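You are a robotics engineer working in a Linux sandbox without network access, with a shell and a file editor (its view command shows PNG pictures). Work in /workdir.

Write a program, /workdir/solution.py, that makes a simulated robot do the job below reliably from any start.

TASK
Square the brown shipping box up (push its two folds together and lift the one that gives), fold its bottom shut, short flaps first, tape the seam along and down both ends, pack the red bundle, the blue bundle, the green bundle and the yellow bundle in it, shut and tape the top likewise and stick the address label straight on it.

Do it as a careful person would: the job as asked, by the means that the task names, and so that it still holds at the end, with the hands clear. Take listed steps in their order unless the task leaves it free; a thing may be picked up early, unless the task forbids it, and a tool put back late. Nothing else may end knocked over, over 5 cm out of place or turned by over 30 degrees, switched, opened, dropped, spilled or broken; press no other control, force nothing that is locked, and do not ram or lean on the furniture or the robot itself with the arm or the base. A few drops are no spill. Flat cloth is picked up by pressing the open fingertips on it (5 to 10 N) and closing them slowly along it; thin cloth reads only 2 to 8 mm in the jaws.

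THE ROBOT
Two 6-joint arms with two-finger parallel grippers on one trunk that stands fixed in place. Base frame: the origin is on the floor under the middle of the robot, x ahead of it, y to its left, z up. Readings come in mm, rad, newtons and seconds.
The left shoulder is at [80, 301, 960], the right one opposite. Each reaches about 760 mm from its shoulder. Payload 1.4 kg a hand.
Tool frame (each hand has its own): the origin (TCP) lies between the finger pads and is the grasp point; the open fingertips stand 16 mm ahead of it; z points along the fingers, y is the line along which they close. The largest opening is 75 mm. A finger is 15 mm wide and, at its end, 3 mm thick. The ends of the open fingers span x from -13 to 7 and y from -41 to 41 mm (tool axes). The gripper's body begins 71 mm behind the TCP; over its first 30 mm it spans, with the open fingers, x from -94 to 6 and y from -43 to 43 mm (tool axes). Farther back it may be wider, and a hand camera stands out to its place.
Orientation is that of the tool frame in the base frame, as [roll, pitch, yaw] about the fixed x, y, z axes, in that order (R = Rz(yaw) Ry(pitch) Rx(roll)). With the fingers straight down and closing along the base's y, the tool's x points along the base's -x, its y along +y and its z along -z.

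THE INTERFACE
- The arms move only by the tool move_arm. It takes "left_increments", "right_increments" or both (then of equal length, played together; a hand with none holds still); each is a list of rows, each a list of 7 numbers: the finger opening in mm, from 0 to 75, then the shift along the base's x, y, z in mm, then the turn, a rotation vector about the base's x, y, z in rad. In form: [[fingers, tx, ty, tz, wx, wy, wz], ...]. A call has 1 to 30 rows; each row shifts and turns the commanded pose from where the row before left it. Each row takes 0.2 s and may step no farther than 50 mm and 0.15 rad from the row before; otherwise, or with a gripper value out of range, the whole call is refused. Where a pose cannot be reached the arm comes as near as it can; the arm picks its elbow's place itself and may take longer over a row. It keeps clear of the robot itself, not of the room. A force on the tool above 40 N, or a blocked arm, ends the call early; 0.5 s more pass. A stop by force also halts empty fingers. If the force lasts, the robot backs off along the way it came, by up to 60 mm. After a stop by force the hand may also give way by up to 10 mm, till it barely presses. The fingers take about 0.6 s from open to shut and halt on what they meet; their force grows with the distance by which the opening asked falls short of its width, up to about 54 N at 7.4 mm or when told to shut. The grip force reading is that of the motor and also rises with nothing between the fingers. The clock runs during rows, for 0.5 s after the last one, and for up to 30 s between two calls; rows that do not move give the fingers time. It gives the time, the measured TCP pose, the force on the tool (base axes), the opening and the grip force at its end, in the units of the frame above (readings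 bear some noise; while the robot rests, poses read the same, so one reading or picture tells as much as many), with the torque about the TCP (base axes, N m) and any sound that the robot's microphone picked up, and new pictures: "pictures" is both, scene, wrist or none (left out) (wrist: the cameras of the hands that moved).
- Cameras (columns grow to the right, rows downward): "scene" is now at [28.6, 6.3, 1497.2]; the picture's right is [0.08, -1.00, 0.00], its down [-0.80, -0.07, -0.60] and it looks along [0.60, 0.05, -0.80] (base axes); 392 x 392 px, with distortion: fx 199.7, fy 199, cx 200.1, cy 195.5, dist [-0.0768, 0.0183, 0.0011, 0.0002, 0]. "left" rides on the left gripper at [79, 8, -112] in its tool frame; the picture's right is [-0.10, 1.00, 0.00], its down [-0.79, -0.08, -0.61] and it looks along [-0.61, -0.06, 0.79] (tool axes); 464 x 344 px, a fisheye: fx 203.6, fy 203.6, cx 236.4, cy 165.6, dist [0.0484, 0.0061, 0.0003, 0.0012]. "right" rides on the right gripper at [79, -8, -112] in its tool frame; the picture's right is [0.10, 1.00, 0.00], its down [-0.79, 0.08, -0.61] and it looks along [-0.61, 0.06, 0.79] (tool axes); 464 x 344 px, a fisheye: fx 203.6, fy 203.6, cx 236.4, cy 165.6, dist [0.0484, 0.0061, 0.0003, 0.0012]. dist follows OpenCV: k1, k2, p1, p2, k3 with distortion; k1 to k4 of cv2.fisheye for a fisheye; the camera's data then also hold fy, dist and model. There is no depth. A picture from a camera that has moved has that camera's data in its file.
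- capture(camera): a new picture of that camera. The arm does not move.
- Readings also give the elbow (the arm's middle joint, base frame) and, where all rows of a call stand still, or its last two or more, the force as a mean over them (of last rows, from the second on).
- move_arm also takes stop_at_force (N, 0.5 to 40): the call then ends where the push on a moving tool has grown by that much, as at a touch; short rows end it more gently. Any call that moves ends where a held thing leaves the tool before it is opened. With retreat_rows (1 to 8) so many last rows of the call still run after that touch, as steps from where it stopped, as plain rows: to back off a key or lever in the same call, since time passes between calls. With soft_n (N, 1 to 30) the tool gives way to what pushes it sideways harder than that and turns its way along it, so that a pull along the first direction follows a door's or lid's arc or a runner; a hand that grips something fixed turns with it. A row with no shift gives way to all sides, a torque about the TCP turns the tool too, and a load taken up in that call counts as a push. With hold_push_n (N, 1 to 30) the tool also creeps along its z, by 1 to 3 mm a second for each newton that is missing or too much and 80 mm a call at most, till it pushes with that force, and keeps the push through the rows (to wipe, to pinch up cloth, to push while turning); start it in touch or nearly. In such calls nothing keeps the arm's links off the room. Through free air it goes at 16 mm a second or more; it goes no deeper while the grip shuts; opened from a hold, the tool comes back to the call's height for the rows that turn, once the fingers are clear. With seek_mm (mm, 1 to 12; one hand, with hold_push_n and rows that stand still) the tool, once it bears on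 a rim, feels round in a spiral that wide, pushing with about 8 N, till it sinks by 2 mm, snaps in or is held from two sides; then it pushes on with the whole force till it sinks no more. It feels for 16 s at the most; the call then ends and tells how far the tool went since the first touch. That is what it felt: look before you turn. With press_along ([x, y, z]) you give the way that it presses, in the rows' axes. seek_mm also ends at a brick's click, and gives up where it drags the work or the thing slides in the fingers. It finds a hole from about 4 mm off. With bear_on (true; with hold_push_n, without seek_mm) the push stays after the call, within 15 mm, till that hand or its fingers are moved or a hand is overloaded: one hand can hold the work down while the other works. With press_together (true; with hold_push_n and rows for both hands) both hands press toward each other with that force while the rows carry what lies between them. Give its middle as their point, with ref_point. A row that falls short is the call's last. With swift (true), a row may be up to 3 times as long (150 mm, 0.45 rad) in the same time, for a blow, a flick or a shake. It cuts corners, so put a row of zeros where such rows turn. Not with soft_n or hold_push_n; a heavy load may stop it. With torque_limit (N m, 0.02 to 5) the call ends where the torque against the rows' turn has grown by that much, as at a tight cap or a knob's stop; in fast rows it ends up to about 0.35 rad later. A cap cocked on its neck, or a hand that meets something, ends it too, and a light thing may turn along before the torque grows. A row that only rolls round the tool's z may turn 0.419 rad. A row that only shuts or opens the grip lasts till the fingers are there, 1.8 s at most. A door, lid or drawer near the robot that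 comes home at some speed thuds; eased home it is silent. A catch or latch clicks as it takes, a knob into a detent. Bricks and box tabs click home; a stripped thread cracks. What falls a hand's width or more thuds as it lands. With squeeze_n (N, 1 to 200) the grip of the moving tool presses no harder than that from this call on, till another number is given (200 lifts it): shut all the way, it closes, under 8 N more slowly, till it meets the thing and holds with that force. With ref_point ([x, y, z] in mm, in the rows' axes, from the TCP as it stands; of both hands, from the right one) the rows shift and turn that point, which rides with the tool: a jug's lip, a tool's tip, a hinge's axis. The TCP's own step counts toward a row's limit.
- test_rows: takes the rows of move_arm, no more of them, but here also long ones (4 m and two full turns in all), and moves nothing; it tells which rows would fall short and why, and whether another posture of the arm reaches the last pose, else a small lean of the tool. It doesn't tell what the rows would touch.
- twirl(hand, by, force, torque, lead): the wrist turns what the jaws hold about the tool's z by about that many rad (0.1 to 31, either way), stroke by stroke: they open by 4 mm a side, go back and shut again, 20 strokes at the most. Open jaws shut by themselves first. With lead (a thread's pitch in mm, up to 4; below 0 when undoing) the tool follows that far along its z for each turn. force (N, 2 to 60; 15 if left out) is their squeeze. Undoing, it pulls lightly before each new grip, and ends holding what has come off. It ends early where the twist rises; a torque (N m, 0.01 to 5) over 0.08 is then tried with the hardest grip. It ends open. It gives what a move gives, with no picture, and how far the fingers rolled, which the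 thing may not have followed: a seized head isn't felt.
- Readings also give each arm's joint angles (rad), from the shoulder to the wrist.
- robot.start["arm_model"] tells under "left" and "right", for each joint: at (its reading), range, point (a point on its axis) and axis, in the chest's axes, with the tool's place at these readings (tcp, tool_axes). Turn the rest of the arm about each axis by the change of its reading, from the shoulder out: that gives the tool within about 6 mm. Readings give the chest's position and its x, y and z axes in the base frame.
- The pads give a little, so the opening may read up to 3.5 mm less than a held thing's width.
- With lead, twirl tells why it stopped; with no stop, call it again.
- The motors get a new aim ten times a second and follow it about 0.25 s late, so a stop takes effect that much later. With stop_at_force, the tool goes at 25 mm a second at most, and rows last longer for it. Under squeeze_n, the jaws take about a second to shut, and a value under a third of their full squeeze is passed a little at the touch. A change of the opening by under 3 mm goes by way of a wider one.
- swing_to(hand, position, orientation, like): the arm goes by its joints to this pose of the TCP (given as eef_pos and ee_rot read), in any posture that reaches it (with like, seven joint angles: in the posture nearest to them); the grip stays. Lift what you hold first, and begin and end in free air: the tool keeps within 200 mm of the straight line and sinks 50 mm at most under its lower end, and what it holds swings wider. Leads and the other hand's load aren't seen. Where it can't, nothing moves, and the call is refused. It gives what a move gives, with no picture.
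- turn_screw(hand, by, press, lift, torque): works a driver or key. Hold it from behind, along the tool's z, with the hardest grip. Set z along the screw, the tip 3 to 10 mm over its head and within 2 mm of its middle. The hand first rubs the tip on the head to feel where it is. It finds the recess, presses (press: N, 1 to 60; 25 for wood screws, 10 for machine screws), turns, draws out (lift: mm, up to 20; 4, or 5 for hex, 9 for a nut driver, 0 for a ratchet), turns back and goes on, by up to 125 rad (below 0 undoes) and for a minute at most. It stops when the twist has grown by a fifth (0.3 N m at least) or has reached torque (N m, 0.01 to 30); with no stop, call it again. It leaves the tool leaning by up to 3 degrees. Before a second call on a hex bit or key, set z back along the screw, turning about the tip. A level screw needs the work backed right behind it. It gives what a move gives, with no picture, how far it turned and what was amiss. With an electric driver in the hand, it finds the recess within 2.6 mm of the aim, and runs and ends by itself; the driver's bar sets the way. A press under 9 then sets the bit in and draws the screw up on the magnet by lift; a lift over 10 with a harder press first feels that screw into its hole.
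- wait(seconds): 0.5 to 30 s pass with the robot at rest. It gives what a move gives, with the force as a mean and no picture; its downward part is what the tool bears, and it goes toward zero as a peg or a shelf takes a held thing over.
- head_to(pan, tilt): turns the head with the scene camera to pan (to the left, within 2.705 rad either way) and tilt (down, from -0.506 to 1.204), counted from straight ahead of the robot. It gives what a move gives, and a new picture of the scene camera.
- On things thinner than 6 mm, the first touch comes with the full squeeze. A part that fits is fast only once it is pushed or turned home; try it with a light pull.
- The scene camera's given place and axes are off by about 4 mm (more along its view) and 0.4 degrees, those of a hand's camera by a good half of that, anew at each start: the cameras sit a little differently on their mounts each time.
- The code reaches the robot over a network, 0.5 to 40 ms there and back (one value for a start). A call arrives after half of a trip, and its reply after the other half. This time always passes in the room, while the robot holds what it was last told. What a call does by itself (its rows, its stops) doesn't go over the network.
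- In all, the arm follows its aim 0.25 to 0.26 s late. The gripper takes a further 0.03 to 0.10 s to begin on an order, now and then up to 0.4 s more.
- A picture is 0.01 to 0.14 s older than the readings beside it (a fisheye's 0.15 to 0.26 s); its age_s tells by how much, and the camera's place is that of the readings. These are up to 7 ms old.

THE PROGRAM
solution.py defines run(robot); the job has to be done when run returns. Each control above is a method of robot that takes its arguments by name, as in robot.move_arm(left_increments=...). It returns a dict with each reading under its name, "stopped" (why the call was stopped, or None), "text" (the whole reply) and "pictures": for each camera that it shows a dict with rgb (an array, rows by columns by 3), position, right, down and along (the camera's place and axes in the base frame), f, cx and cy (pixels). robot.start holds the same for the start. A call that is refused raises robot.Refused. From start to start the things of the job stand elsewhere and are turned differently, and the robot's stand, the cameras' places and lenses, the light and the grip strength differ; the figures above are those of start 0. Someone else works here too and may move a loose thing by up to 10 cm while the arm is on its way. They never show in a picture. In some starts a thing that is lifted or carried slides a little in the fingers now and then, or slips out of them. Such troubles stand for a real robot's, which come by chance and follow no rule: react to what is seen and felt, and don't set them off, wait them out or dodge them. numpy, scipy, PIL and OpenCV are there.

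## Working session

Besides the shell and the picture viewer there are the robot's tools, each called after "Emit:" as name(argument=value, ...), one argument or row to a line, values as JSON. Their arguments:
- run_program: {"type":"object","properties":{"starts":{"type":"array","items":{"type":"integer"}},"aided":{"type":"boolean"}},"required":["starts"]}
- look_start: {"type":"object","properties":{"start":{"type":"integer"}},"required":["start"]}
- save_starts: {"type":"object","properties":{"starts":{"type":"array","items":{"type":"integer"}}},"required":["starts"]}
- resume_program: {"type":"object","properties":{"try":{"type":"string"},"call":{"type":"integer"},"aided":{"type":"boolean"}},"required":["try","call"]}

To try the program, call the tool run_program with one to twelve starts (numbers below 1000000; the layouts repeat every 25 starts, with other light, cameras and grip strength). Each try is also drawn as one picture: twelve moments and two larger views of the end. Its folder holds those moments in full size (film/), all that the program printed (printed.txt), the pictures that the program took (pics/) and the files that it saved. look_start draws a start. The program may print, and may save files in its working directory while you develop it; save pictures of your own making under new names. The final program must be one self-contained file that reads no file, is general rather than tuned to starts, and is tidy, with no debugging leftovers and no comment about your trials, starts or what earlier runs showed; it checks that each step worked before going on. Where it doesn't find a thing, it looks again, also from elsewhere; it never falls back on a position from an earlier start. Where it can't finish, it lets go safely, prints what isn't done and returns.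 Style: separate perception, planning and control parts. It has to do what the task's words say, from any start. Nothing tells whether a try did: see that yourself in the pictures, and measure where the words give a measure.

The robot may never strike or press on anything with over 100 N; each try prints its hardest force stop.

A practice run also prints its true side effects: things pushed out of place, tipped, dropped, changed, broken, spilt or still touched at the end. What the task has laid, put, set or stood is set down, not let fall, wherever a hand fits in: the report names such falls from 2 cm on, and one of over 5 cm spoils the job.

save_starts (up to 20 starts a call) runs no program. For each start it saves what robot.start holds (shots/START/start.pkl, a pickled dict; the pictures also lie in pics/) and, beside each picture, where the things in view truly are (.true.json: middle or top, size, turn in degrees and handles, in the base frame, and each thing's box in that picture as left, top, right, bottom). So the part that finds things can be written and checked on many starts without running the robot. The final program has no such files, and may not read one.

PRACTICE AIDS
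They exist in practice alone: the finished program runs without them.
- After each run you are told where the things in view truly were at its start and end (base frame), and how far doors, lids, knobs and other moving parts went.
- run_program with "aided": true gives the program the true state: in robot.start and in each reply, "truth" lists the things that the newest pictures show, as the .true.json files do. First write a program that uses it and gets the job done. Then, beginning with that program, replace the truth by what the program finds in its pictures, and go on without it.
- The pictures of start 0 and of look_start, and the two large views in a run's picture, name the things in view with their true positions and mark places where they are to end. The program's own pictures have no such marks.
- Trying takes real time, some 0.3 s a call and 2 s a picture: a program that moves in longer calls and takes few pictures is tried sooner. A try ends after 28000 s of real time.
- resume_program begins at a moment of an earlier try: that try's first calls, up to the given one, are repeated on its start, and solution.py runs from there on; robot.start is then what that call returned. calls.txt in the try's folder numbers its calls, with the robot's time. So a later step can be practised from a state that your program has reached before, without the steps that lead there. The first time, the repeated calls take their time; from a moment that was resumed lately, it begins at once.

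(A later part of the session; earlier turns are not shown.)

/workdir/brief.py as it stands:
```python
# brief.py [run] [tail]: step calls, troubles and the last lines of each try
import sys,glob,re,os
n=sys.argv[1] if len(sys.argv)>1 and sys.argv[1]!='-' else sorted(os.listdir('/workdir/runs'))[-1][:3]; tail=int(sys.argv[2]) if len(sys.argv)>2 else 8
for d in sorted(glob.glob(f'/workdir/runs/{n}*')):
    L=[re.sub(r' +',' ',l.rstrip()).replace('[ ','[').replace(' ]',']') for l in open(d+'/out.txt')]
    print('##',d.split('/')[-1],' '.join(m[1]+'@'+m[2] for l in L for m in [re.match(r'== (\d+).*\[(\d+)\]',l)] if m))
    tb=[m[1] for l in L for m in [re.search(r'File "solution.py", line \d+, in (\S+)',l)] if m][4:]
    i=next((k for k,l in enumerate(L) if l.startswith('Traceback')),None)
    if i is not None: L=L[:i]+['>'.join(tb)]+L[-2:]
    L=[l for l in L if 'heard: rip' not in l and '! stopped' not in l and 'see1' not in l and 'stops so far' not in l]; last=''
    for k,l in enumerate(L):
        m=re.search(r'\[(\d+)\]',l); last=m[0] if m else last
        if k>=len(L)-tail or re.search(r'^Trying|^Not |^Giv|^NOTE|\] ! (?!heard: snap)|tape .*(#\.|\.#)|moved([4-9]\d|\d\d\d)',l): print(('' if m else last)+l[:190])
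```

Emit:
run_program(
  starts=[26,38,39,55,50,52,53,54,56,57,58,59],
  aided=true,
)

```text
start 26: the program ran to its end; ended at 282 s after 183 calls; force stops 0; side effects: none; picture: runs/061_start26/film.png
truly, at the start (base frame, mm): red bundle middle [452.0, 400.0, 757.0], turned 2.0 degrees; brown shipping box inside top [454.0, 226.0, 828.0], turned -91.0 degrees; blue bundle middle [502.0, 543.0, 757.0], turned 126.0 degrees; green bundle middle [739.0, 366.0, 757.0], turned -144.0 degrees; yellow bundle middle [625.0, 480.0, 757.0], turned 85.0 degrees; address label middle [511.0, -349.0, 815.0], turned -108.0 degrees; brown shipping box left bottom flap middle [409.0, 262.0, 749.0], turned to 0.0 degrees (shut 90.0, open 0.0); brown shipping box back bottom flap middle [402.0, 57.0, 752.0], turned to 0.0 degrees (shut 90.0, open 0.0); brown shipping box front bottom flap middle [404.0, 227.0, 742.0], turned to 0.0 degrees (shut 90.0, open 0.0); brown shipping box left wall middle [499.0, 260.0, 749.0], turned to 2.0 degrees (shut 90.0, open 0.0); brown shipping box back wall middle [496.0, 55.0, 752.0], turned to 178.0 degrees (shut 90.0, open 0.0); brown shipping box left top flap middle [589.0, 259.0, 749.0], turned to 0.0 degrees (shut 90.0, open 0.0); brown shipping box back top flap middle [590.0, 54.0, 752.0], turned to 0.0 degrees (shut 90.0, open 0.0); blue tape gun middle [565.0, -145.0, 769.0], turned -6.0 degrees
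truly, at the end (base frame, mm): brown shipping box middle [423.0, -36.0, 876.0], turned -12.0 degrees; red bundle middle [452.0, 400.0, 757.0], turned 2.0 degrees; brown shipping box inside top [442.0, 49.0, 921.0], turned -12.0 degrees; blue bundle middle [502.0, 543.0, 757.0], turned 126.0 degrees; green bundle middle [739.0, 366.0, 757.0], turned -144.0 degrees; yellow bundle middle [625.0, 480.0, 757.0], turned 85.0 degrees; address label middle [511.0, -349.0, 815.0], turned -108.0 degrees; blue tape gun middle [382.0, -459.0, 769.0], turned -3.0 degrees; label feeder middle [536.0, -357.0, 777.0], turned -108.0 degrees
truly, parts that move: brown shipping box left bottom flap turns from 90 (shut) to 0 (open) degrees: 0 at the start, -1 to 1.4 on the way, 0.6 at the end; brown shipping box back bottom flap turns from 90 (shut) to 0 (open) degrees: 0 at the start, -2.7 to 0.4 on the way, 0.4 at the end; brown shipping box front bottom flap turns from 90 (shut) to 0 (open) degrees: 0 at the start, -1.2 to 0.9 on the way, 0.9 at the end; brown shipping box left wall turns from 90 (shut) to 0 (open) degrees: 2 at the start, 2 to 135 on the way, 33.9 at the end; brown shipping box back wall turns from 90 (shut) to 0 (open) degrees: 178 at the start, 45 to 178 on the way, 146.6 at the end; brown shipping box left top flap turns from 90 (shut) to 0 (open) degrees: 0 at the start, 0 to 1.3 on the way, 1 at the end; brown shipping box back top flap turns from 90 (shut) to 0 (open) degrees: 0 at the start, -1.5 to 0.5 on the way, -1.5 at the end; brown shipping box front top flap turns from 90 (shut) to 0 (open) degrees: 0 at the start, -0.5 to 1.1 on the way, -0.3 at the end

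start 38: the program ran to its end; ended at 1008 s after 613 calls; force stops 0; side effects: none; picture: runs/061_start38/film.png
truly, at the start (base frame, mm): red bundle middle [352.0, 441.0, 757.0], turned -106.0 degrees; brown shipping box inside top [433.0, 191.0, 828.0], turned -86.0 degrees; blue bundle middle [434.0, 594.0, 757.0], turned 23.0 degrees; green bundle middle [673.0, 406.0, 757.0], turned -27.0 degrees; yellow bundle middle [629.0, 528.0, 757.0], turned 4.0 degrees; address label middle [398.0, -340.0, 815.0], turned -84.0 degrees; brown shipping box back bottom flap middle [397.0, 17.0, 752.0], turned to 0.0 degrees (shut 90.0, open 0.0); brown shipping box back wall middle [490.0, 24.0, 752.0], turned to 178.0 degrees (shut 90.0, open 0.0); brown shipping box front bottom flap middle [384.0, 187.0, 742.0], turned to 0.0 degrees (shut 90.0, open 0.0); blue tape gun middle [462.0, -167.0, 769.0], turned -6.0 degrees; brown shipping box left bottom flap middle [385.0, 222.0, 749.0], turned to 0.0 degrees (shut 90.0, open 0.0); brown shipping box back top flap middle [584.0, 31.0, 752.0], turned to 0.0 degrees (shut 90.0, open 0.0); brown shipping box left wall middle [475.0, 229.0, 749.0], turned to 2.0 degrees (shut 90.0, open 0.0); label feeder middle [424.0, -337.0, 777.0], turned -84.0 degrees; brown shipping box left top flap middle [565.0, 236.0, 749.0], turned to 0.0 degrees (shut 90.0, open 0.0)
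truly, at the end (base frame, mm): brown shipping box middle [443.0, 2.0, 792.0], turned 179.0 degrees; red bundle middle [481.0, 134.0, 764.0], turned -180.0 degrees; brown shipping box inside top [444.0, 89.0, 748.0], turned 179.0 degrees; blue bundle middle [486.0, 61.0, 764.0], turned 1.0 degrees; green bundle middle [491.0, 131.0, 798.0], turned 1.0 degrees; yellow bundle middle [493.0, 59.0, 798.0], turned 1.0 degrees; address label middle [441.0, 48.0, 846.0], turned -91.0 degrees; label feeder middle [424.0, -337.0, 777.0], turned -84.0 degrees
truly, parts that move: brown shipping box back bottom flap turns from 90 (shut) to 0 (open) degrees: 0 at the start, -1.5 to 90.3 on the way, 90 at the end; brown shipping box back wall turns from 90 (shut) to 0 (open) degrees: 178 at the start, 45 to 178 on the way, 92.2 at the end; brown shipping box front bottom flap turns from 90 (shut) to 0 (open) degrees: 0 at the start, -1.5 to 90.3 on the way, 90 at the end; brown shipping box left bottom flap turns from 90 (shut) to 0 (open) degrees: 0 at the start, -0.2 to 152.5 on the way, 89.7 at the end; brown shipping box back top flap turns from 90 (shut) to 0 (open) degrees: 0 at the start, -10.4 to 90.3 on the way, 90 at the end; brown shipping box left wall turns from 90 (shut) to 0 (open) degrees: 2 at the start, 2 to 135 on the way, 87.8 at the end; brown shipping box left top flap turns from 90 (shut) to 0 (open) degrees: 0 at the start, -1.3 to 105.2 on the way, 89.7 at the end; brown shipping box front top flap turns from 90 (shut) to 0 (open) degrees: 0 at the start, -1.1 to 90.3 on the way, 89.6 at the end

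start 39: the program ran to its end; ended at 1082 s after 667 calls; force stops 0; side effects: none; picture: runs/061_start39/film.png
truly, at the start (base frame, mm): red bundle middle [392.0, 443.0, 757.0], turned -12.0 degrees; brown shipping box inside top [471.0, 186.0, 828.0], turned -73.0 degrees; blue bundle middle [421.0, 597.0, 757.0], turned 101.0 degrees; green bundle middle [558.0, 465.0, 757.0], turned 7.0 degrees; yellow bundle middle [558.0, 618.0, 757.0], turned 168.0 degrees; address label middle [535.0, -362.0, 815.0], turned -70.0 degrees; brown shipping box back bottom flap middle [473.0, 9.0, 752.0], turned to 0.0 degrees (shut 90.0, open 0.0); brown shipping box front bottom flap middle [424.0, 172.0, 742.0], turned to 0.0 degrees (shut 90.0, open 0.0); brown shipping box left bottom flap middle [417.0, 206.0, 749.0], turned to 0.0 degrees (shut 90.0, open 0.0); brown shipping box back wall middle [563.0, 36.0, 752.0], turned to 178.0 degrees (shut 90.0, open 0.0); brown shipping box left wall middle [503.0, 233.0, 749.0], turned to 2.0 degrees (shut 90.0, open 0.0); blue tape gun middle [523.0, -163.0, 769.0], turned 5.0 degrees; brown shipping box back top flap middle [653.0, 64.0, 752.0], turned to 0.0 degrees (shut 90.0, open 0.0); brown shipping box left top flap middle [589.0, 259.0, 749.0], turned to 0.0 degrees (shut 90.0, open 0.0)
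truly, at the end (base frame, mm): brown shipping box middle [439.0, 6.0, 792.0], turned 179.0 degrees; red bundle middle [479.0, 139.0, 764.0], turned 1.0 degrees; brown shipping box inside top [440.0, 92.0, 748.0], turned 179.0 degrees; blue bundle middle [485.0, 67.0, 764.0], turned 3.0 degrees; green bundle middle [488.0, 139.0, 798.0], turned 1.0 degrees; yellow bundle middle [490.0, 69.0, 798.0], turned 180.0 degrees; address label middle [444.0, 54.0, 845.0], turned -90.0 degrees
truly, parts that move: brown shipping box back bottom flap turns from 90 (shut) to 0 (open) degrees: 0 at the start, -1.5 to 90.4 on the way, 90 at the end; brown shipping box front bottom flap turns from 90 (shut) to 0 (open) degrees: 0 at the start, -1.5 to 90.3 on the way, 90 at the end; brown shipping box left bottom flap turns from 90 (shut) to 0 (open) degrees: 0 at the start, -0.2 to 149.5 on the way, 89.7 at the end; brown shipping box back wall turns from 90 (shut) to 0 (open) degrees: 178 at the start, 45 to 178 on the way, 92 at the end; brown shipping box left wall turns from 90 (shut) to 0 (open) degrees: 2 at the start, 2 to 135 on the way, 88 at the end; brown shipping box back top flap turns from 90 (shut) to 0 (open) degrees: 0 at the start, -10.2 to 90.3 on the way, 90 at the end; brown shipping box left top flap turns from 90 (shut) to 0 (open) degrees: 0 at the start, -0.4 to 105.2 on the way, 89.7 at the end; brown shipping box front top flap turns from 90 (shut) to 0 (open) degrees: 0 at the start, -0.4 to 90.3 on the way, 90 at the end

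start 55: the program ran to its end; ended at 1144 s after 703 calls; force stops 0; side effects: none; picture: runs/061_start55/film.png
truly, at the start (base frame, mm): brown shipping box middle [345.0, 127.0, 742.0], turned -87.0 degrees; red bundle middle [381.0, 362.0, 757.0], turned 18.0 degrees; brown shipping box inside top [300.0, 124.0, 828.0], turned -87.0 degrees; blue bundle middle [339.0, 519.0, 757.0], turned 68.0 degrees; green bundle middle [563.0, 322.0, 757.0], turned -127.0 degrees; yellow bundle middle [517.0, 492.0, 757.0], turned -91.0 degrees; address label middle [290.0, -396.0, 815.0], turned -84.0 degrees; brown shipping box back bottom flap middle [260.0, -48.0, 752.0], turned to 0.0 degrees (shut 90.0, open 0.0); brown shipping box back wall middle [354.0, -43.0, 752.0], turned to 178.0 degrees (shut 90.0, open 0.0); brown shipping box front bottom flap middle [251.0, 121.0, 742.0], turned to 0.0 degrees (shut 90.0, open 0.0); brown shipping box left bottom flap middle [253.0, 157.0, 749.0], turned to 0.0 degrees (shut 90.0, open 0.0); brown shipping box left wall middle [343.0, 162.0, 749.0], turned to 2.0 degrees (shut 90.0, open 0.0); brown shipping box back top flap middle [448.0, -38.0, 752.0], turned to 0.0 degrees (shut 90.0, open 0.0); brown shipping box front top flap middle [438.0, 132.0, 742.0], turned to 0.0 degrees (shut 90.0, open 0.0); brown shipping box left top flap middle [432.0, 167.0, 749.0], turned to 0.0 degrees (shut 90.0, open 0.0); blue tape gun middle [421.0, -229.0, 769.0], turned 7.0 degrees
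truly, at the end (base frame, mm): brown shipping box middle [446.0, -2.0, 792.0], turned 179.0 degrees; red bundle middle [493.0, 125.0, 764.0], turned 1.0 degrees; brown shipping box inside top [447.0, 84.0, 748.0], turned 179.0 degrees; blue bundle middle [494.0, 55.0, 764.0], turned 3.0 degrees; green bundle middle [494.0, 127.0, 798.0], turned 179.0 degrees; yellow bundle middle [496.0, 54.0, 798.0], turned 180.0 degrees; address label middle [442.0, 38.0, 845.0], turned -93.0 degrees; label feeder middle [316.0, -393.0, 777.0], turned -84.0 degrees
truly, parts that move: brown shipping box back bottom flap turns from 90 (shut) to 0 (open) degrees: 0 at the start, -1.4 to 90.3 on the way, 90 at the end; brown shipping box back wall turns from 90 (shut) to 0 (open) degrees: 178 at the start, 45 to 178 on the way, 92.2 at the end; brown shipping box front bottom flap turns from 90 (shut) to 0 (open) degrees: 0 at the start, -1.5 to 90.3 on the way, 90 at the end; brown shipping box left bottom flap turns from 90 (shut) to 0 (open) degrees: 0 at the start, 0 to 155.1 on the way, 89.7 at the end; brown shipping box left wall turns from 90 (shut) to 0 (open) degrees: 2 at the start, 2 to 135 on the way, 87.8 at the end; brown shipping box back top flap turns from 90 (shut) to 0 (open) degrees: 0 at the start, -10.3 to 90.3 on the way, 90 at the end; brown shipping box front top flap turns from 90 (shut) to 0 (open) degrees: 0 at the start, -2 to 90.3 on the way, 89.8 at the end; brown shipping box left top flap turns from 90 (shut) to 0 (open) degrees: 0 at the start, -2.3 to 105.2 on the way, 89.7 at the end

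start 50: the program ran to its end; ended at 1036 s after 643 calls; force stops 0; side effects: none; picture: runs/061_start50/film.png
truly, at the start (base frame, mm): red bundle middle [516.0, 282.0, 757.0], turned -23.0 degrees; brown shipping box inside top [465.0, 60.0, 828.0], turned -90.0 degrees; blue bundle middle [388.0, 471.0, 757.0], turned 88.0 degrees; green bundle middle [700.0, 239.0, 757.0], turned 84.0 degrees; yellow bundle middle [550.0, 419.0, 757.0], turned -30.0 degrees; address label middle [569.0, -488.0, 815.0], turned -80.0 degrees; blue tape gun middle [536.0, -290.0, 769.0], turned -5.0 degrees; brown shipping box right bottom flap middle [420.0, -145.0, 745.0], turned to -0.0 degrees (shut 90.0, open 0.0); label feeder middle [594.0, -484.0, 777.0], turned -80.0 degrees; brown shipping box back bottom flap middle [416.0, -110.0, 752.0], turned to 0.0 degrees (shut 90.0, open 0.0); brown shipping box back wall middle [510.0, -110.0, 752.0], turned to 178.0 degrees (shut 90.0, open 0.0)
truly, at the end (base frame, mm): brown shipping box middle [440.0, 5.0, 792.0], turned 180.0 degrees; red bundle middle [485.0, 135.0, 764.0], turned 2.0 degrees; brown shipping box inside top [440.0, 91.0, 748.0], turned 180.0 degrees; blue bundle middle [483.0, 62.0, 764.0], turned 3.0 degrees; green bundle middle [485.0, 134.0, 798.0], turned 2.0 degrees; yellow bundle middle [490.0, 62.0, 798.0], turned 1.0 degrees; address label middle [440.0, 45.0, 846.0], turned -91.0 degrees
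truly, parts that move: brown shipping box right bottom flap turns from 90 (shut) to 0 (open) degrees: -0 at the start, -0 to 155 on the way, 89.7 at the end; brown shipping box back bottom flap turns from 90 (shut) to 0 (open) degrees: 0 at the start, -1.5 to 90.3 on the way, 90 at the end; brown shipping box back wall turns from 90 (shut) to 0 (open) degrees: 178 at the start, 45 to 178 on the way, 92.2 at the end; brown shipping box left bottom flap turns from 90 (shut) to 0 (open) degrees: 0 at the start, -0.2 to 151 on the way, 89.7 at the end; brown shipping box front bottom flap turns from 90 (shut) to 0 (open) degrees: 0 at the start, -1.5 to 90.3 on the way, 90 at the end; brown shipping box left wall turns from 90 (shut) to 0 (open) degrees: 2 at the start, 2 to 135 on the way, 87.8 at the end; brown shipping box back top flap turns from 90 (shut) to 0 (open) degrees: 0 at the start, -10 to 90.3 on the way, 90 at the end; brown shipping box left top flap turns from 90 (shut) to 0 (open) degrees: 0 at the start, -1.9 to 105.2 on the way, 89.7 at the end

start 52: the program ran to its end; ended at 1069 s after 652 calls; force stops 0; side effects: none; picture: runs/061_start52/film.png
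truly, at the start (base frame, mm): brown shipping box middle [435.0, 88.0, 742.0], turned -97.0 degrees; red bundle middle [523.0, 386.0, 757.0], turned -17.0 degrees; brown shipping box inside top [391.0, 93.0, 828.0], turned -97.0 degrees; blue bundle middle [322.0, 364.0, 757.0], turned 124.0 degrees; green bundle middle [534.0, 267.0, 757.0], turned 179.0 degrees; yellow bundle middle [424.0, 489.0, 757.0], turned 170.0 degrees; address label middle [500.0, -427.0, 815.0], turned -103.0 degrees; blue tape gun middle [436.0, -279.0, 769.0], turned -1.0 degrees; label feeder middle [525.0, -433.0, 777.0], turned -103.0 degrees; brown shipping box right bottom flap middle [322.0, -106.0, 745.0], turned to -0.0 degrees (shut 90.0, open 0.0); brown shipping box right wall middle [411.0, -116.0, 745.0], turned to 2.0 degrees (shut 90.0, open 0.0); brown shipping box back bottom flap middle [322.0, -70.0, 752.0], turned to 0.0 degrees (shut 90.0, open 0.0); brown shipping box back wall middle [416.0, -81.0, 752.0], turned to 178.0 degrees (shut 90.0, open 0.0); brown shipping box back top flap middle [509.0, -92.0, 752.0], turned to 0.0 degrees (shut 90.0, open 0.0)
truly, at the end (base frame, mm): brown shipping box middle [438.0, 10.0, 792.0], turned -180.0 degrees; red bundle middle [475.0, 140.0, 764.0], turned 2.0 degrees; brown shipping box inside top [438.0, 97.0, 748.0], turned -180.0 degrees; blue bundle middle [477.0, 68.0, 764.0], turned -178.0 degrees; green bundle middle [485.0, 140.0, 798.0], turned -178.0 degrees; yellow bundle middle [488.0, 64.0, 798.0], turned -178.0 degrees; address label middle [438.0, 54.0, 845.0], turned -92.0 degrees; label feeder middle [525.0, -433.0, 777.0], turned -103.0 degrees
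truly, parts that move: brown shipping box right bottom flap turns from 90 (shut) to 0 (open) degrees: -0 at the start, -0 to 151.1 on the way, 89.7 at the end; brown shipping box right wall turns from 90 (shut) to 0 (open) degrees: 2 at the start, 2 to 135 on the way, 87.8 at the end; brown shipping box back bottom flap turns from 90 (shut) to 0 (open) degrees: 0 at the start, -1.5 to 90.3 on the way, 90 at the end; brown shipping box back wall turns from 90 (shut) to 0 (open) degrees: 178 at the start, 45 to 178 on the way, 92.2 at the end; brown shipping box back top flap turns from 90 (shut) to 0 (open) degrees: 0 at the start, -10.6 to 90.3 on the way, 90 at the end; brown shipping box left bottom flap turns from 90 (shut) to 0 (open) degrees: 0 at the start, -0.4 to 151.8 on the way, 89.7 at the end; brown shipping box front bottom flap turns from 90 (shut) to 0 (open) degrees: 0 at the start, -3.2 to 90.3 on the way, 90 at the end; brown shipping box left wall turns from 90 (shut) to 0 (open) degrees: 2 at the start, 2 to 135 on the way, 87.8 at the end

start 53: the program ran to its end; ended at 997 s after 608 calls; force stops 0; side effects: none; picture: runs/061_start53/film.png
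truly, at the start (base frame, mm): red bundle middle [430.0, 460.0, 757.0], turned -5.0 degrees; brown shipping box inside top [406.0, 252.0, 828.0], turned -81.0 degrees; blue bundle middle [467.0, 596.0, 757.0], turned -151.0 degrees; green bundle middle [678.0, 374.0, 757.0], turned -30.0 degrees; yellow bundle middle [655.0, 596.0, 757.0], turned 137.0 degrees; address label middle [406.0, -342.0, 815.0], turned -115.0 degrees; brown shipping box back bottom flap middle [384.0, 77.0, 752.0], turned to 0.0 degrees (shut 90.0, open 0.0); brown shipping box back wall middle [477.0, 92.0, 752.0], turned to 178.0 degrees (shut 90.0, open 0.0); brown shipping box front bottom flap middle [357.0, 244.0, 742.0], turned to 0.0 degrees (shut 90.0, open 0.0); brown shipping box left bottom flap middle [355.0, 280.0, 749.0], turned to 0.0 degrees (shut 90.0, open 0.0); blue tape gun middle [524.0, -123.0, 769.0], turned 8.0 degrees; brown shipping box back top flap middle [569.0, 107.0, 752.0], turned to 0.0 degrees (shut 90.0, open 0.0); brown shipping box left wall middle [444.0, 294.0, 749.0], turned to 2.0 degrees (shut 90.0, open 0.0); brown shipping box left top flap middle [533.0, 308.0, 749.0], turned to 0.0 degrees (shut 90.0, open 0.0)
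truly, at the end (base frame, mm): brown shipping box middle [442.0, 9.0, 792.0], turned 180.0 degrees; red bundle middle [478.0, 138.0, 764.0], turned 2.0 degrees; brown shipping box inside top [442.0, 96.0, 748.0], turned 180.0 degrees; blue bundle middle [482.0, 67.0, 764.0], turned -180.0 degrees; green bundle middle [489.0, 140.0, 798.0], turned 0.0 degrees; yellow bundle middle [492.0, 66.0, 798.0], turned -178.0 degrees; address label middle [443.0, 51.0, 845.0], turned -93.0 degrees; label feeder middle [429.0, -353.0, 777.0], turned -115.0 degrees
truly, parts that move: brown shipping box back bottom flap turns from 90 (shut) to 0 (open) degrees: 0 at the start, -1.5 to 90.3 on the way, 90 at the end; brown shipping box back wall turns from 90 (shut) to 0 (open) degrees: 178 at the start, 45 to 178 on the way, 92.2 at the end; brown shipping box front bottom flap turns from 90 (shut) to 0 (open) degrees: 0 at the start, -2 to 90.3 on the way, 90 at the end; brown shipping box left bottom flap turns from 90 (shut) to 0 (open) degrees: 0 at the start, -0.1 to 151.4 on the way, 89.7 at the end; brown shipping box back top flap turns from 90 (shut) to 0 (open) degrees: 0 at the start, -10.1 to 90.3 on the way, 90 at the end; brown shipping box left wall turns from 90 (shut) to 0 (open) degrees: 2 at the start, 2 to 135 on the way, 87.8 at the end; brown shipping box left top flap turns from 90 (shut) to 0 (open) degrees: 0 at the start, -1.1 to 105.2 on the way, 89.7 at the end; brown shipping box front top flap turns from 90 (shut) to 0 (open) degrees: 0 at the start, -0.6 to 90.3 on the way, 89.9 at the end

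start 54: the program ran to its end; ended at 1258 s after 802 calls; force stops 0; side effects: none; picture: runs/061_start54/film.png
truly, at the start (base frame, mm): red bundle middle [454.0, 350.0, 757.0], turned 14.0 degrees; brown shipping box inside top [445.0, 159.0, 828.0], turned -88.0 degrees; blue bundle middle [510.0, 534.0, 757.0], turned 108.0 degrees; green bundle middle [744.0, 361.0, 757.0], turned 179.0 degrees; yellow bundle middle [689.0, 492.0, 757.0], turned -36.0 degrees; address label middle [548.0, -399.0, 815.0], turned -100.0 degrees; brown shipping box back bottom flap middle [403.0, -13.0, 752.0], turned to 0.0 degrees (shut 90.0, open 0.0); brown shipping box front bottom flap middle [396.0, 157.0, 742.0], turned to 0.0 degrees (shut 90.0, open 0.0); brown shipping box left bottom flap middle [398.0, 192.0, 749.0], turned to 0.0 degrees (shut 90.0, open 0.0); brown shipping box back wall middle [496.0, -9.0, 752.0], turned to 178.0 degrees (shut 90.0, open 0.0); brown shipping box left wall middle [488.0, 195.0, 749.0], turned to 2.0 degrees (shut 90.0, open 0.0); brown shipping box back top flap middle [590.0, -6.0, 752.0], turned to 0.0 degrees (shut 90.0, open 0.0); brown shipping box left top flap middle [578.0, 199.0, 749.0], turned to 0.0 degrees (shut 90.0, open 0.0); blue tape gun middle [571.0, -214.0, 769.0], turned -1.0 degrees
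truly, at the end (base frame, mm): brown shipping box middle [484.0, 7.0, 792.0], turned -180.0 degrees; red bundle middle [522.0, 140.0, 764.0], turned -1.0 degrees; brown shipping box inside top [484.0, 94.0, 748.0], turned -180.0 degrees; blue bundle middle [521.0, 69.0, 764.0], turned 178.0 degrees; green bundle middle [530.0, 140.0, 798.0], turned -179.0 degrees; yellow bundle middle [531.0, 67.0, 798.0], turned 0.0 degrees; address label middle [484.0, 54.0, 846.0], turned -89.0 degrees
truly, parts that move: brown shipping box back bottom flap turns from 90 (shut) to 0 (open) degrees: 0 at the start, -19 to 90.3 on the way, 90 at the end; brown shipping box front bottom flap turns from 90 (shut) to 0 (open) degrees: 0 at the start, -16.7 to 90.3 on the way, 90 at the end; brown shipping box left bottom flap turns from 90 (shut) to 0 (open) degrees: 0 at the start, -1.2 to 153.3 on the way, 89.7 at the end; brown shipping box back wall turns from 90 (shut) to 0 (open) degrees: 178 at the start, 45 to 178 on the way, 92.2 at the end; brown shipping box left wall turns from 90 (shut) to 0 (open) degrees: 2 at the start, 2 to 135 on the way, 87.8 at the end; brown shipping box back top flap turns from 90 (shut) to 0 (open) degrees: 0 at the start, -10.3 to 90.3 on the way, 90 at the end; brown shipping box left top flap turns from 90 (shut) to 0 (open) degrees: 0 at the start, -1.4 to 105.2 on the way, 89.7 at the end; brown shipping box front top flap turns from 90 (shut) to 0 (open) degrees: 0 at the start, -3.2 to 90.3 on the way, 89.9 at the end

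start 56: the program ran to its end; ended at 1112 s after 664 calls; force stops 0; side effects: none; picture: runs/061_start56/film.png
truly, at the start (base frame, mm): red bundle middle [571.0, 227.0, 757.0], turned -179.0 degrees; brown shipping box inside top [415.0, 60.0, 828.0], turned -90.0 degrees; blue bundle middle [379.0, 372.0, 757.0], turned 169.0 degrees; green bundle middle [566.0, 431.0, 757.0], turned 16.0 degrees; yellow bundle middle [589.0, 305.0, 757.0], turned 177.0 degrees; address label middle [435.0, -470.0, 815.0], turned -90.0 degrees; brown shipping box back bottom flap middle [366.0, -110.0, 752.0], turned to 0.0 degrees (shut 90.0, open 0.0); brown shipping box front bottom flap middle [366.0, 60.0, 742.0], turned to 0.0 degrees (shut 90.0, open 0.0); brown shipping box left bottom flap middle [370.0, 95.0, 749.0], turned to 0.0 degrees (shut 90.0, open 0.0); brown shipping box back wall middle [460.0, -110.0, 752.0], turned to 178.0 degrees (shut 90.0, open 0.0); brown shipping box left wall middle [460.0, 95.0, 749.0], turned to 2.0 degrees (shut 90.0, open 0.0); brown shipping box back top flap middle [554.0, -110.0, 752.0], turned to 0.0 degrees (shut 90.0, open 0.0); brown shipping box front top flap middle [554.0, 60.0, 742.0], turned to 0.0 degrees (shut 90.0, open 0.0); brown shipping box left top flap middle [550.0, 95.0, 749.0], turned to 0.0 degrees (shut 90.0, open 0.0); blue tape gun middle [473.0, -326.0, 769.0], turned 2.0 degrees
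truly, at the end (base frame, mm): brown shipping box middle [438.0, 0.0, 792.0], turned 179.0 degrees; red bundle middle [473.0, 133.0, 764.0], turned -178.0 degrees; brown shipping box inside top [439.0, 87.0, 748.0], turned 179.0 degrees; blue bundle middle [471.0, 59.0, 764.0], turned -178.0 degrees; green bundle middle [478.0, 130.0, 798.0], turned 2.0 degrees; yellow bundle middle [488.0, 58.0, 798.0], turned -178.0 degrees; address label middle [439.0, 48.0, 845.0], turned -91.0 degrees; label feeder middle [461.0, -470.0, 777.0], turned -90.0 degrees; blue tape gun middle [473.0, -326.0, 769.0], turned 1.0 degrees
truly, parts that move: brown shipping box back bottom flap turns from 90 (shut) to 0 (open) degrees: 0 at the start, -1.4 to 90.3 on the way, 90 at the end; brown shipping box front bottom flap turns from 90 (shut) to 0 (open) degrees: 0 at the start, -3.5 to 90.3 on the way, 90 at the end; brown shipping box left bottom flap turns from 90 (shut) to 0 (open) degrees: 0 at the start, 0 to 151.6 on the way, 89.7 at the end; brown shipping box back wall turns from 90 (shut) to 0 (open) degrees: 178 at the start, 45 to 178 on the way, 92.2 at the end; brown shipping box left wall turns from 90 (shut) to 0 (open) degrees: 2 at the start, 2 to 135 on the way, 87.8 at the end; brown shipping box back top flap turns from 90 (shut) to 0 (open) degrees: 0 at the start, -10.1 to 90.3 on the way, 90 at the end; brown shipping box front top flap turns from 90 (shut) to 0 (open) degrees: 0 at the start, -1.1 to 90.3 on the way, 89.9 at the end; brown shipping box left top flap turns from 90 (shut) to 0 (open) degrees: 0 at the start, -4.2 to 105.2 on the way, 89.7 at the end

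start 57: the program ran to its end; ended at 971 s after 590 calls; force stops 0; side effects: none; picture: runs/061_start57/film.png
truly, at the start (base frame, mm): red bundle middle [385.0, 399.0, 757.0], turned 132.0 degrees; brown shipping box inside top [335.0, 173.0, 828.0], turned -95.0 degrees; blue bundle middle [354.0, 515.0, 757.0], turned 179.0 degrees; green bundle middle [553.0, 409.0, 757.0], turned 147.0 degrees; yellow bundle middle [568.0, 540.0, 757.0], turned -28.0 degrees; address label middle [324.0, -383.0, 815.0], turned -86.0 degrees; brown shipping box back bottom flap middle [270.0, 8.0, 752.0], turned to 0.0 degrees (shut 90.0, open 0.0); brown shipping box back wall middle [363.0, -1.0, 752.0], turned to 178.0 degrees (shut 90.0, open 0.0); brown shipping box front bottom flap middle [286.0, 177.0, 742.0], turned to 0.0 degrees (shut 90.0, open 0.0); brown shipping box back top flap middle [456.0, -10.0, 752.0], turned to 0.0 degrees (shut 90.0, open 0.0); brown shipping box left bottom flap middle [293.0, 212.0, 749.0], turned to 0.0 degrees (shut 90.0, open 0.0); brown shipping box left wall middle [383.0, 203.0, 749.0], turned to 2.0 degrees (shut 90.0, open 0.0); blue tape gun middle [402.0, -191.0, 769.0], turned -9.0 degrees; brown shipping box left top flap middle [472.0, 195.0, 749.0], turned to 0.0 degrees (shut 90.0, open 0.0); label feeder middle [350.0, -381.0, 777.0], turned -86.0 degrees
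truly, at the end (base frame, mm): brown shipping box middle [446.0, 1.0, 792.0], turned 179.0 degrees; red bundle middle [479.0, 131.0, 764.0], turned -180.0 degrees; brown shipping box inside top [447.0, 88.0, 748.0], turned 179.0 degrees; blue bundle middle [483.0, 61.0, 764.0], turned -179.0 degrees; green bundle middle [494.0, 132.0, 798.0], turned -179.0 degrees; yellow bundle middle [495.0, 59.0, 798.0], turned -1.0 degrees; address label middle [443.0, 43.0, 845.0], turned -94.0 degrees; label feeder middle [350.0, -381.0, 777.0], turned -86.0 degrees
truly, parts that move: brown shipping box back bottom flap turns from 90 (shut) to 0 (open) degrees: 0 at the start, -1.5 to 90.3 on the way, 90 at the end; brown shipping box back wall turns from 90 (shut) to 0 (open) degrees: 178 at the start, 45 to 178 on the way, 92.2 at the end; brown shipping box front bottom flap turns from 90 (shut) to 0 (open) degrees: 0 at the start, -1.5 to 90.3 on the way, 90 at the end; brown shipping box back top flap turns from 90 (shut) to 0 (open) degrees: 0 at the start, -10.4 to 90.3 on the way, 90 at the end; brown shipping box left bottom flap turns from 90 (shut) to 0 (open) degrees: 0 at the start, 0 to 152.2 on the way, 89.7 at the end; brown shipping box left wall turns from 90 (shut) to 0 (open) degrees: 2 at the start, 2 to 135 on the way, 87.8 at the end; brown shipping box left top flap turns from 90 (shut) to 0 (open) degrees: 0 at the start, 0 to 105.2 on the way, 89.7 at the end; brown shipping box front top flap turns from 90 (shut) to 0 (open) degrees: 0 at the start, -1.5 to 90.3 on the way, 89.8 at the end

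start 58: the program ran to its end; ended at 1171 s after 716 calls; force stops 0; side effects: none; picture: runs/061_start58/film.png
truly, at the start (base frame, mm): brown shipping box middle [441.0, 46.0, 742.0], turned -63.0 degrees; red bundle middle [370.0, 320.0, 757.0], turned 34.0 degrees; brown shipping box inside top [402.0, 26.0, 828.0], turned -63.0 degrees; blue bundle middle [444.0, 486.0, 757.0], turned -174.0 degrees; green bundle middle [591.0, 252.0, 757.0], turned 143.0 degrees; yellow bundle middle [657.0, 387.0, 757.0], turned 25.0 degrees; address label middle [402.0, -512.0, 815.0], turned -74.0 degrees; label feeder middle [427.0, -505.0, 777.0], turned -74.0 degrees; brown shipping box left wall middle [425.0, 77.0, 749.0], turned to 2.0 degrees (shut 90.0, open 0.0); brown shipping box left bottom flap middle [345.0, 36.0, 749.0], turned to 0.0 degrees (shut 90.0, open 0.0); brown shipping box left top flap middle [505.0, 118.0, 749.0], turned to 0.0 degrees (shut 90.0, open 0.0); blue tape gun middle [500.0, -320.0, 769.0], turned 4.0 degrees; brown shipping box front bottom flap middle [358.0, 3.0, 742.0], turned to 0.0 degrees (shut 90.0, open 0.0); brown shipping box front top flap middle [525.0, 89.0, 742.0], turned to 0.0 degrees (shut 90.0, open 0.0); brown shipping box right bottom flap middle [455.0, -177.0, 745.0], turned to -0.0 degrees (shut 90.0, open 0.0); brown shipping box back bottom flap middle [436.0, -148.0, 752.0], turned to 0.0 degrees (shut 90.0, open 0.0)
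truly, at the end (base frame, mm): brown shipping box middle [453.0, 5.0, 792.0], turned 179.0 degrees; red bundle middle [499.0, 137.0, 764.0], turned -2.0 degrees; brown shipping box inside top [454.0, 91.0, 748.0], turned 179.0 degrees; blue bundle middle [498.0, 59.0, 764.0], turned 175.0 degrees; green bundle middle [498.0, 138.0, 798.0], turned -179.0 degrees; yellow bundle middle [503.0, 62.0, 798.0], turned -2.0 degrees; address label middle [452.0, 49.0, 845.0], turned -90.0 degrees; label feeder middle [427.0, -505.0, 777.0], turned -74.0 degrees
truly, parts that move: brown shipping box left wall turns from 90 (shut) to 0 (open) degrees: 2 at the start, 2 to 135 on the way, 87.8 at the end; brown shipping box left bottom flap turns from 90 (shut) to 0 (open) degrees: 0 at the start, 0 to 152.9 on the way, 89.7 at the end; brown shipping box left top flap turns from 90 (shut) to 0 (open) degrees: 0 at the start, -12 to 105.2 on the way, 89.8 at the end; brown shipping box front bottom flap turns from 90 (shut) to 0 (open) degrees: 0 at the start, -1.5 to 90.3 on the way, 90 at the end; brown shipping box front top flap turns from 90 (shut) to 0 (open) degrees: 0 at the start, -0.6 to 90.3 on the way, 90.1 at the end; brown shipping box right bottom flap turns from 90 (shut) to 0 (open) degrees: -0 at the start, -0 to 151 on the way, 89.7 at the end; brown shipping box back bottom flap turns from 90 (shut) to 0 (open) degrees: 0 at the start, -1.4 to 90.3 on the way, 90 at the end; brown shipping box back wall turns from 90 (shut) to 0 (open) degrees: 178 at the start, 45 to 178 on the way, 92.2 at the end

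start 59: the program ran to its end; ended at 1083 s after 659 calls; force stops 0; side effects: none; picture: runs/061_start59/film.png
truly, at the start (base frame, mm): brown shipping box middle [472.0, 145.0, 742.0], turned -74.0 degrees; red bundle middle [683.0, 198.0, 757.0], turned 96.0 degrees; brown shipping box inside top [429.0, 133.0, 828.0], turned -74.0 degrees; blue bundle middle [477.0, 403.0, 757.0], turned 95.0 degrees; green bundle middle [574.0, 369.0, 757.0], turned 115.0 degrees; yellow bundle middle [718.0, 472.0, 757.0], turned 119.0 degrees; address label middle [557.0, -465.0, 815.0], turned -98.0 degrees; brown shipping box back bottom flap middle [427.0, -44.0, 752.0], turned to 0.0 degrees (shut 90.0, open 0.0); brown shipping box front bottom flap middle [381.0, 119.0, 742.0], turned to 0.0 degrees (shut 90.0, open 0.0); brown shipping box left bottom flap middle [376.0, 154.0, 749.0], turned to 0.0 degrees (shut 90.0, open 0.0); brown shipping box back wall middle [517.0, -19.0, 752.0], turned to 178.0 degrees (shut 90.0, open 0.0); brown shipping box left wall middle [462.0, 178.0, 749.0], turned to 2.0 degrees (shut 90.0, open 0.0); brown shipping box back top flap middle [608.0, 6.0, 752.0], turned to 0.0 degrees (shut 90.0, open 0.0); brown shipping box left top flap middle [549.0, 203.0, 749.0], turned to 0.0 degrees (shut 90.0, open 0.0); blue tape gun middle [578.0, -251.0, 769.0], turned 12.0 degrees
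truly, at the end (base frame, mm): brown shipping box middle [439.0, 8.0, 792.0], turned 180.0 degrees; red bundle middle [479.0, 143.0, 764.0], turned -178.0 degrees; brown shipping box inside top [440.0, 95.0, 748.0], turned 180.0 degrees; blue bundle middle [488.0, 72.0, 764.0], turned 0.0 degrees; green bundle middle [489.0, 138.0, 798.0], turned -179.0 degrees; yellow bundle middle [491.0, 70.0, 798.0], turned 180.0 degrees; address label middle [441.0, 56.0, 845.0], turned -91.0 degrees
truly, parts that move: brown shipping box back bottom flap turns from 90 (shut) to 0 (open) degrees: 0 at the start, -1.5 to 90.3 on the way, 90 at the end; brown shipping box front bottom flap turns from 90 (shut) to 0 (open) degrees: 0 at the start, -1.5 to 90.3 on the way, 90 at the end; brown shipping box left bottom flap turns from 90 (shut) to 0 (open) degrees: 0 at the start, 0 to 150.9 on the way, 89.7 at the end; brown shipping box back wall turns from 90 (shut) to 0 (open) degrees: 178 at the start, 45 to 178 on the way, 91 at the end; brown shipping box left wall turns from 90 (shut) to 0 (open) degrees: 2 at the start, 2 to 135 on the way, 89 at the end; brown shipping box back top flap turns from 90 (shut) to 0 (open) degrees: 0 at the start, -9.9 to 90.3 on the way, 90 at the end; brown shipping box left top flap turns from 90 (shut) to 0 (open) degrees: 0 at the start, -0.7 to 105.2 on the way, 89.7 at the end; brown shipping box front top flap turns from 90 (shut) to 0 (open) degrees: 0 at the start, -0.7 to 90.3 on the way, 90 at the end
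```

```bash
cd /workdir && cp -r src bak/src_061 && python3 brief.py 061 0; cat runs/061_start26/out.txt | cut -c1-220
```

```text
## 061_start26 0@0 1@31 2@69 3@91 4@108
[108]Trying again: the left short flap doesn't fold far enough.
[147]Trying again: the box isn't to be seen.
## 061_start38 0@0 1@31 2@68 3@90 4@106 5@154 6@215 7@254 8@294 9@319 10@369 11@416 12@477 13@538 14@590
## 061_start39 0@0 1@31 2@79 3@101 4@116 5@165 6@221 7@279 8@323 9@350 10@378 11@427 12@531 13@588 14@640
[265] tape #######.................
[427]Trying again: a long flap jams.
## 061_start50 0@0 1@30 2@100 3@121 4@136 5@187 6@245 7@302 8@346 9@374 10@420 11@449 12@509 13@569 14@620
[289] tape ######..................
## 061_start52 0@0 1@30 2@131 3@153 4@169 5@218 6@277 7@334 8@377 9@405 10@431 11@455 12@516 13@573 14@627
[321] tape #######................#
## 061_start53 0@0 1@31 2@65 3@86 4@102 5@150 6@211 7@249 8@290 9@318 10@368 11@413 12@471 13@533 14@583
[236] tape ########................
## 061_start54 0@0 1@30 2@94 3@114 4@152 5@245 6@324 7@383 8@425 9@450 10@520 11@577 12@638 13@723 14@777
[152]Trying again: there is no room or reach to fold the flaps.
[152]Trying again: the left short flap doesn't fold far enough.
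[369] tape ######..................
[545]Trying again: the fingers came down on top of the yellow bundle.
## 061_start55 0@0 1@31 2@102 3@124 4@162 5@225 6@319 7@379 8@421 9@447 10@473 11@501 12@567 13@627 14@678
[162]Trying again: there is no room or reach to turn the box by a flap.
[234]Trying again: the tape gun has slid in the jaws.
[365] tape .######.................
## 061_start56 0@0 1@30 2@126 3@146 4@162 5@211 6@270 7@321 8@396 9@421 10@450 11@477 12@533 13@590 14@641
[309] tape #######.................
[350]Trying again: the robot stopped a move (stopped in row 8 (left hand): the held thing left the tool; the commanded pose is now the measured one).
## 061_start57 0@0 1@31 2@84 3@105 4@121 5@171 6@230 7@268 8@310 9@334 10@363 11@391 12@451 13@513 14@565
[255] tape .######.................
## 061_start58 0@0 1@30 2@140 3@162 4@177 5@227 6@288 7@347 8@391 9@418 10@459 11@506 12@581 13@641 14@691
[77]Trying again: the flat box doesn't slide.
[331] tape #.......................
[506]Trying again: the right short flap doesn't fold far enough.
## 061_start59 0@0 1@30 2@85 3@107 4@123 5@173 6@229 7@286 8@370 9@396 10@423 11@469 12@530 13@586 14@634
[272] tape #######.................
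== 0 looking the table over [0] t=0
== 1 making room [31] t=44
[32] see1 box [488 141] -1 moved1 
[39] see2 gun [ 465 -155] -6 moved5 err[-11   0   0] 
[54] see1 gun [ 290 -475] -2 moved9 err[-4 -1  1] 
[56] see1 box [488 141] -1 moved0 
[58] see1 box [489 141] -1 moved2 err[-8  1  0] 
[69] see1 box [466  12] 0 moved13 err[-6  0  1] 
== 2 squaring the box up [69] t=98
[70] see1 box [465  12] 0 moved0 err[-7 -1  1] 
[72] see1 box [465  12] 0 moved0 err[-7 -1  1] 
[83] shear 41 lw43
[90] shear 90 lw89 tilt0
[91] t=139.1 2: kbf=0 ktf=0 kw=91 box[483.0, 114.0, 742.0] yaw-86.0 tilt0 lbf=0 ltf=1 lw=89 rbf=-0 rtf=0 rw=89
== 3 standing the box bottom up [91] t=139
[93] see1 green [725 368] 35 moved4 err[-14   2  -1] 
[95] see1 box [475 113] 4 moved0  tilt0
[97] see1 box [475 113] 4 moved0 err[-8  0  0] lw89 tilt0
[108] t=171.8 3: kw=100 box[437.0, -18.0, 876.0] yaw-66.0 tilt90 fbf=0 ftf=1 lbf=0 ltf=1 lw=80 rbf=-0 rtf=0 rw=80
== 4 folding the bottom shut [108] t=172
[109] see1 box [528  11] -75 moved2 err[ 8  6 -9] lw80 tilt90
[110] see1 box [527  12] -75 moved1 err[ 7  7 -9] lw80 tilt90
[112] see1 box [520  16] -65 moved8 err[-1 11  1] lw80 tilt90
[114] see1 box [526  14] -74 moved6 err[ 5  9 -8] lw80 tilt90
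[116] see1 box [521  17] -69 moved6 err[ 0 12 -3] lw80 tilt90
[124] see1 box [490  16] -65 moved29 err[-2 14  1] lw78 tilt90
[126] see1 box [498   9] -74 moved10 err[ 5  8 -8] lw78 tilt90
[128] see1 box [498   9] -74 moved1 err[ 6  8 -8] lw78 tilt90
Trying again: the left short flap doesn't fold far enough.
[136] see1 box NOT FOUND  tilt90
[137] see1 box NOT FOUND  tilt90
[138] see1 box NOT FOUND  tilt90
[142] see2 box NOT FOUND lw34 tilt90
[147] see2 box NOT FOUND lw34 tilt90
[151] see1 box NOT FOUND  tilt90
[156] see1 box NOT FOUND  tilt90
Trying again: the box isn't to be seen.
[161] see1 box NOT FOUND  tilt90
[162] see1 box NOT FOUND  tilt90
[163] see1 box NOT FOUND  tilt90
[167] see2 box NOT FOUND lw34 tilt90
[172] see2 box NOT FOUND lw34 tilt90
[176] see1 box NOT FOUND  tilt90
[181] see1 box NOT FOUND  tilt90
Traceback (most recent call last):
  File "solution.py", line 2553, in run
    try: main(P)
         ~~~~^^^
  File "solution.py", line 2607, in main
    jobrun(P,FIRST,LAST,after=lambda job,k:k>1 and snap(str(k)))
    ~~~~~~^^^^^^^^^^^^^^^^^^^^^^^^^^^^^^^^^^^^^^^^^^^^^^^^^^^^^^
  File "solution.py", line 2598, in jobrun
    VERBOSE=k>0; print(f'== {k} {what} [{P.n}] t={job.rig.reply["time"]:.0f}'); job.attempt(step,*args,tries=TRIES)
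                                                                                ~~~~~~~~~~~^^^^^^^^^^^^^^^^^^^^^^^^
  File "solution.py", line 1808, in attempt
    return step(*args)
  File "solution.py", line 2163, in fold_flaps
    self.fold_short_flaps()
    ~~~~~~~~~~~~~~~~~~~~~^^
  File "solution.py", line 2171, in fold_short_flaps
    self.bring_box([(self.plan.folding_place, 0)], (32, 0.1))
    ~~~~~~~~~~~~~~^^^^^^^^^^^^^^^^^^^^^^^^^^^^^^^^^^^^^^^^^^^
  File "solution.py", line 2113, in bring_box
    self.locate("box")
    ~~~~~~~~~~~^^^^^^^
  File "solution.py", line 1862, in locate
    raise Trouble(f"the {NAMES[name]} isn't to be seen")
<run_path>.Trouble: the box isn't to be seen
END call 183 real 310 cpu 42
```

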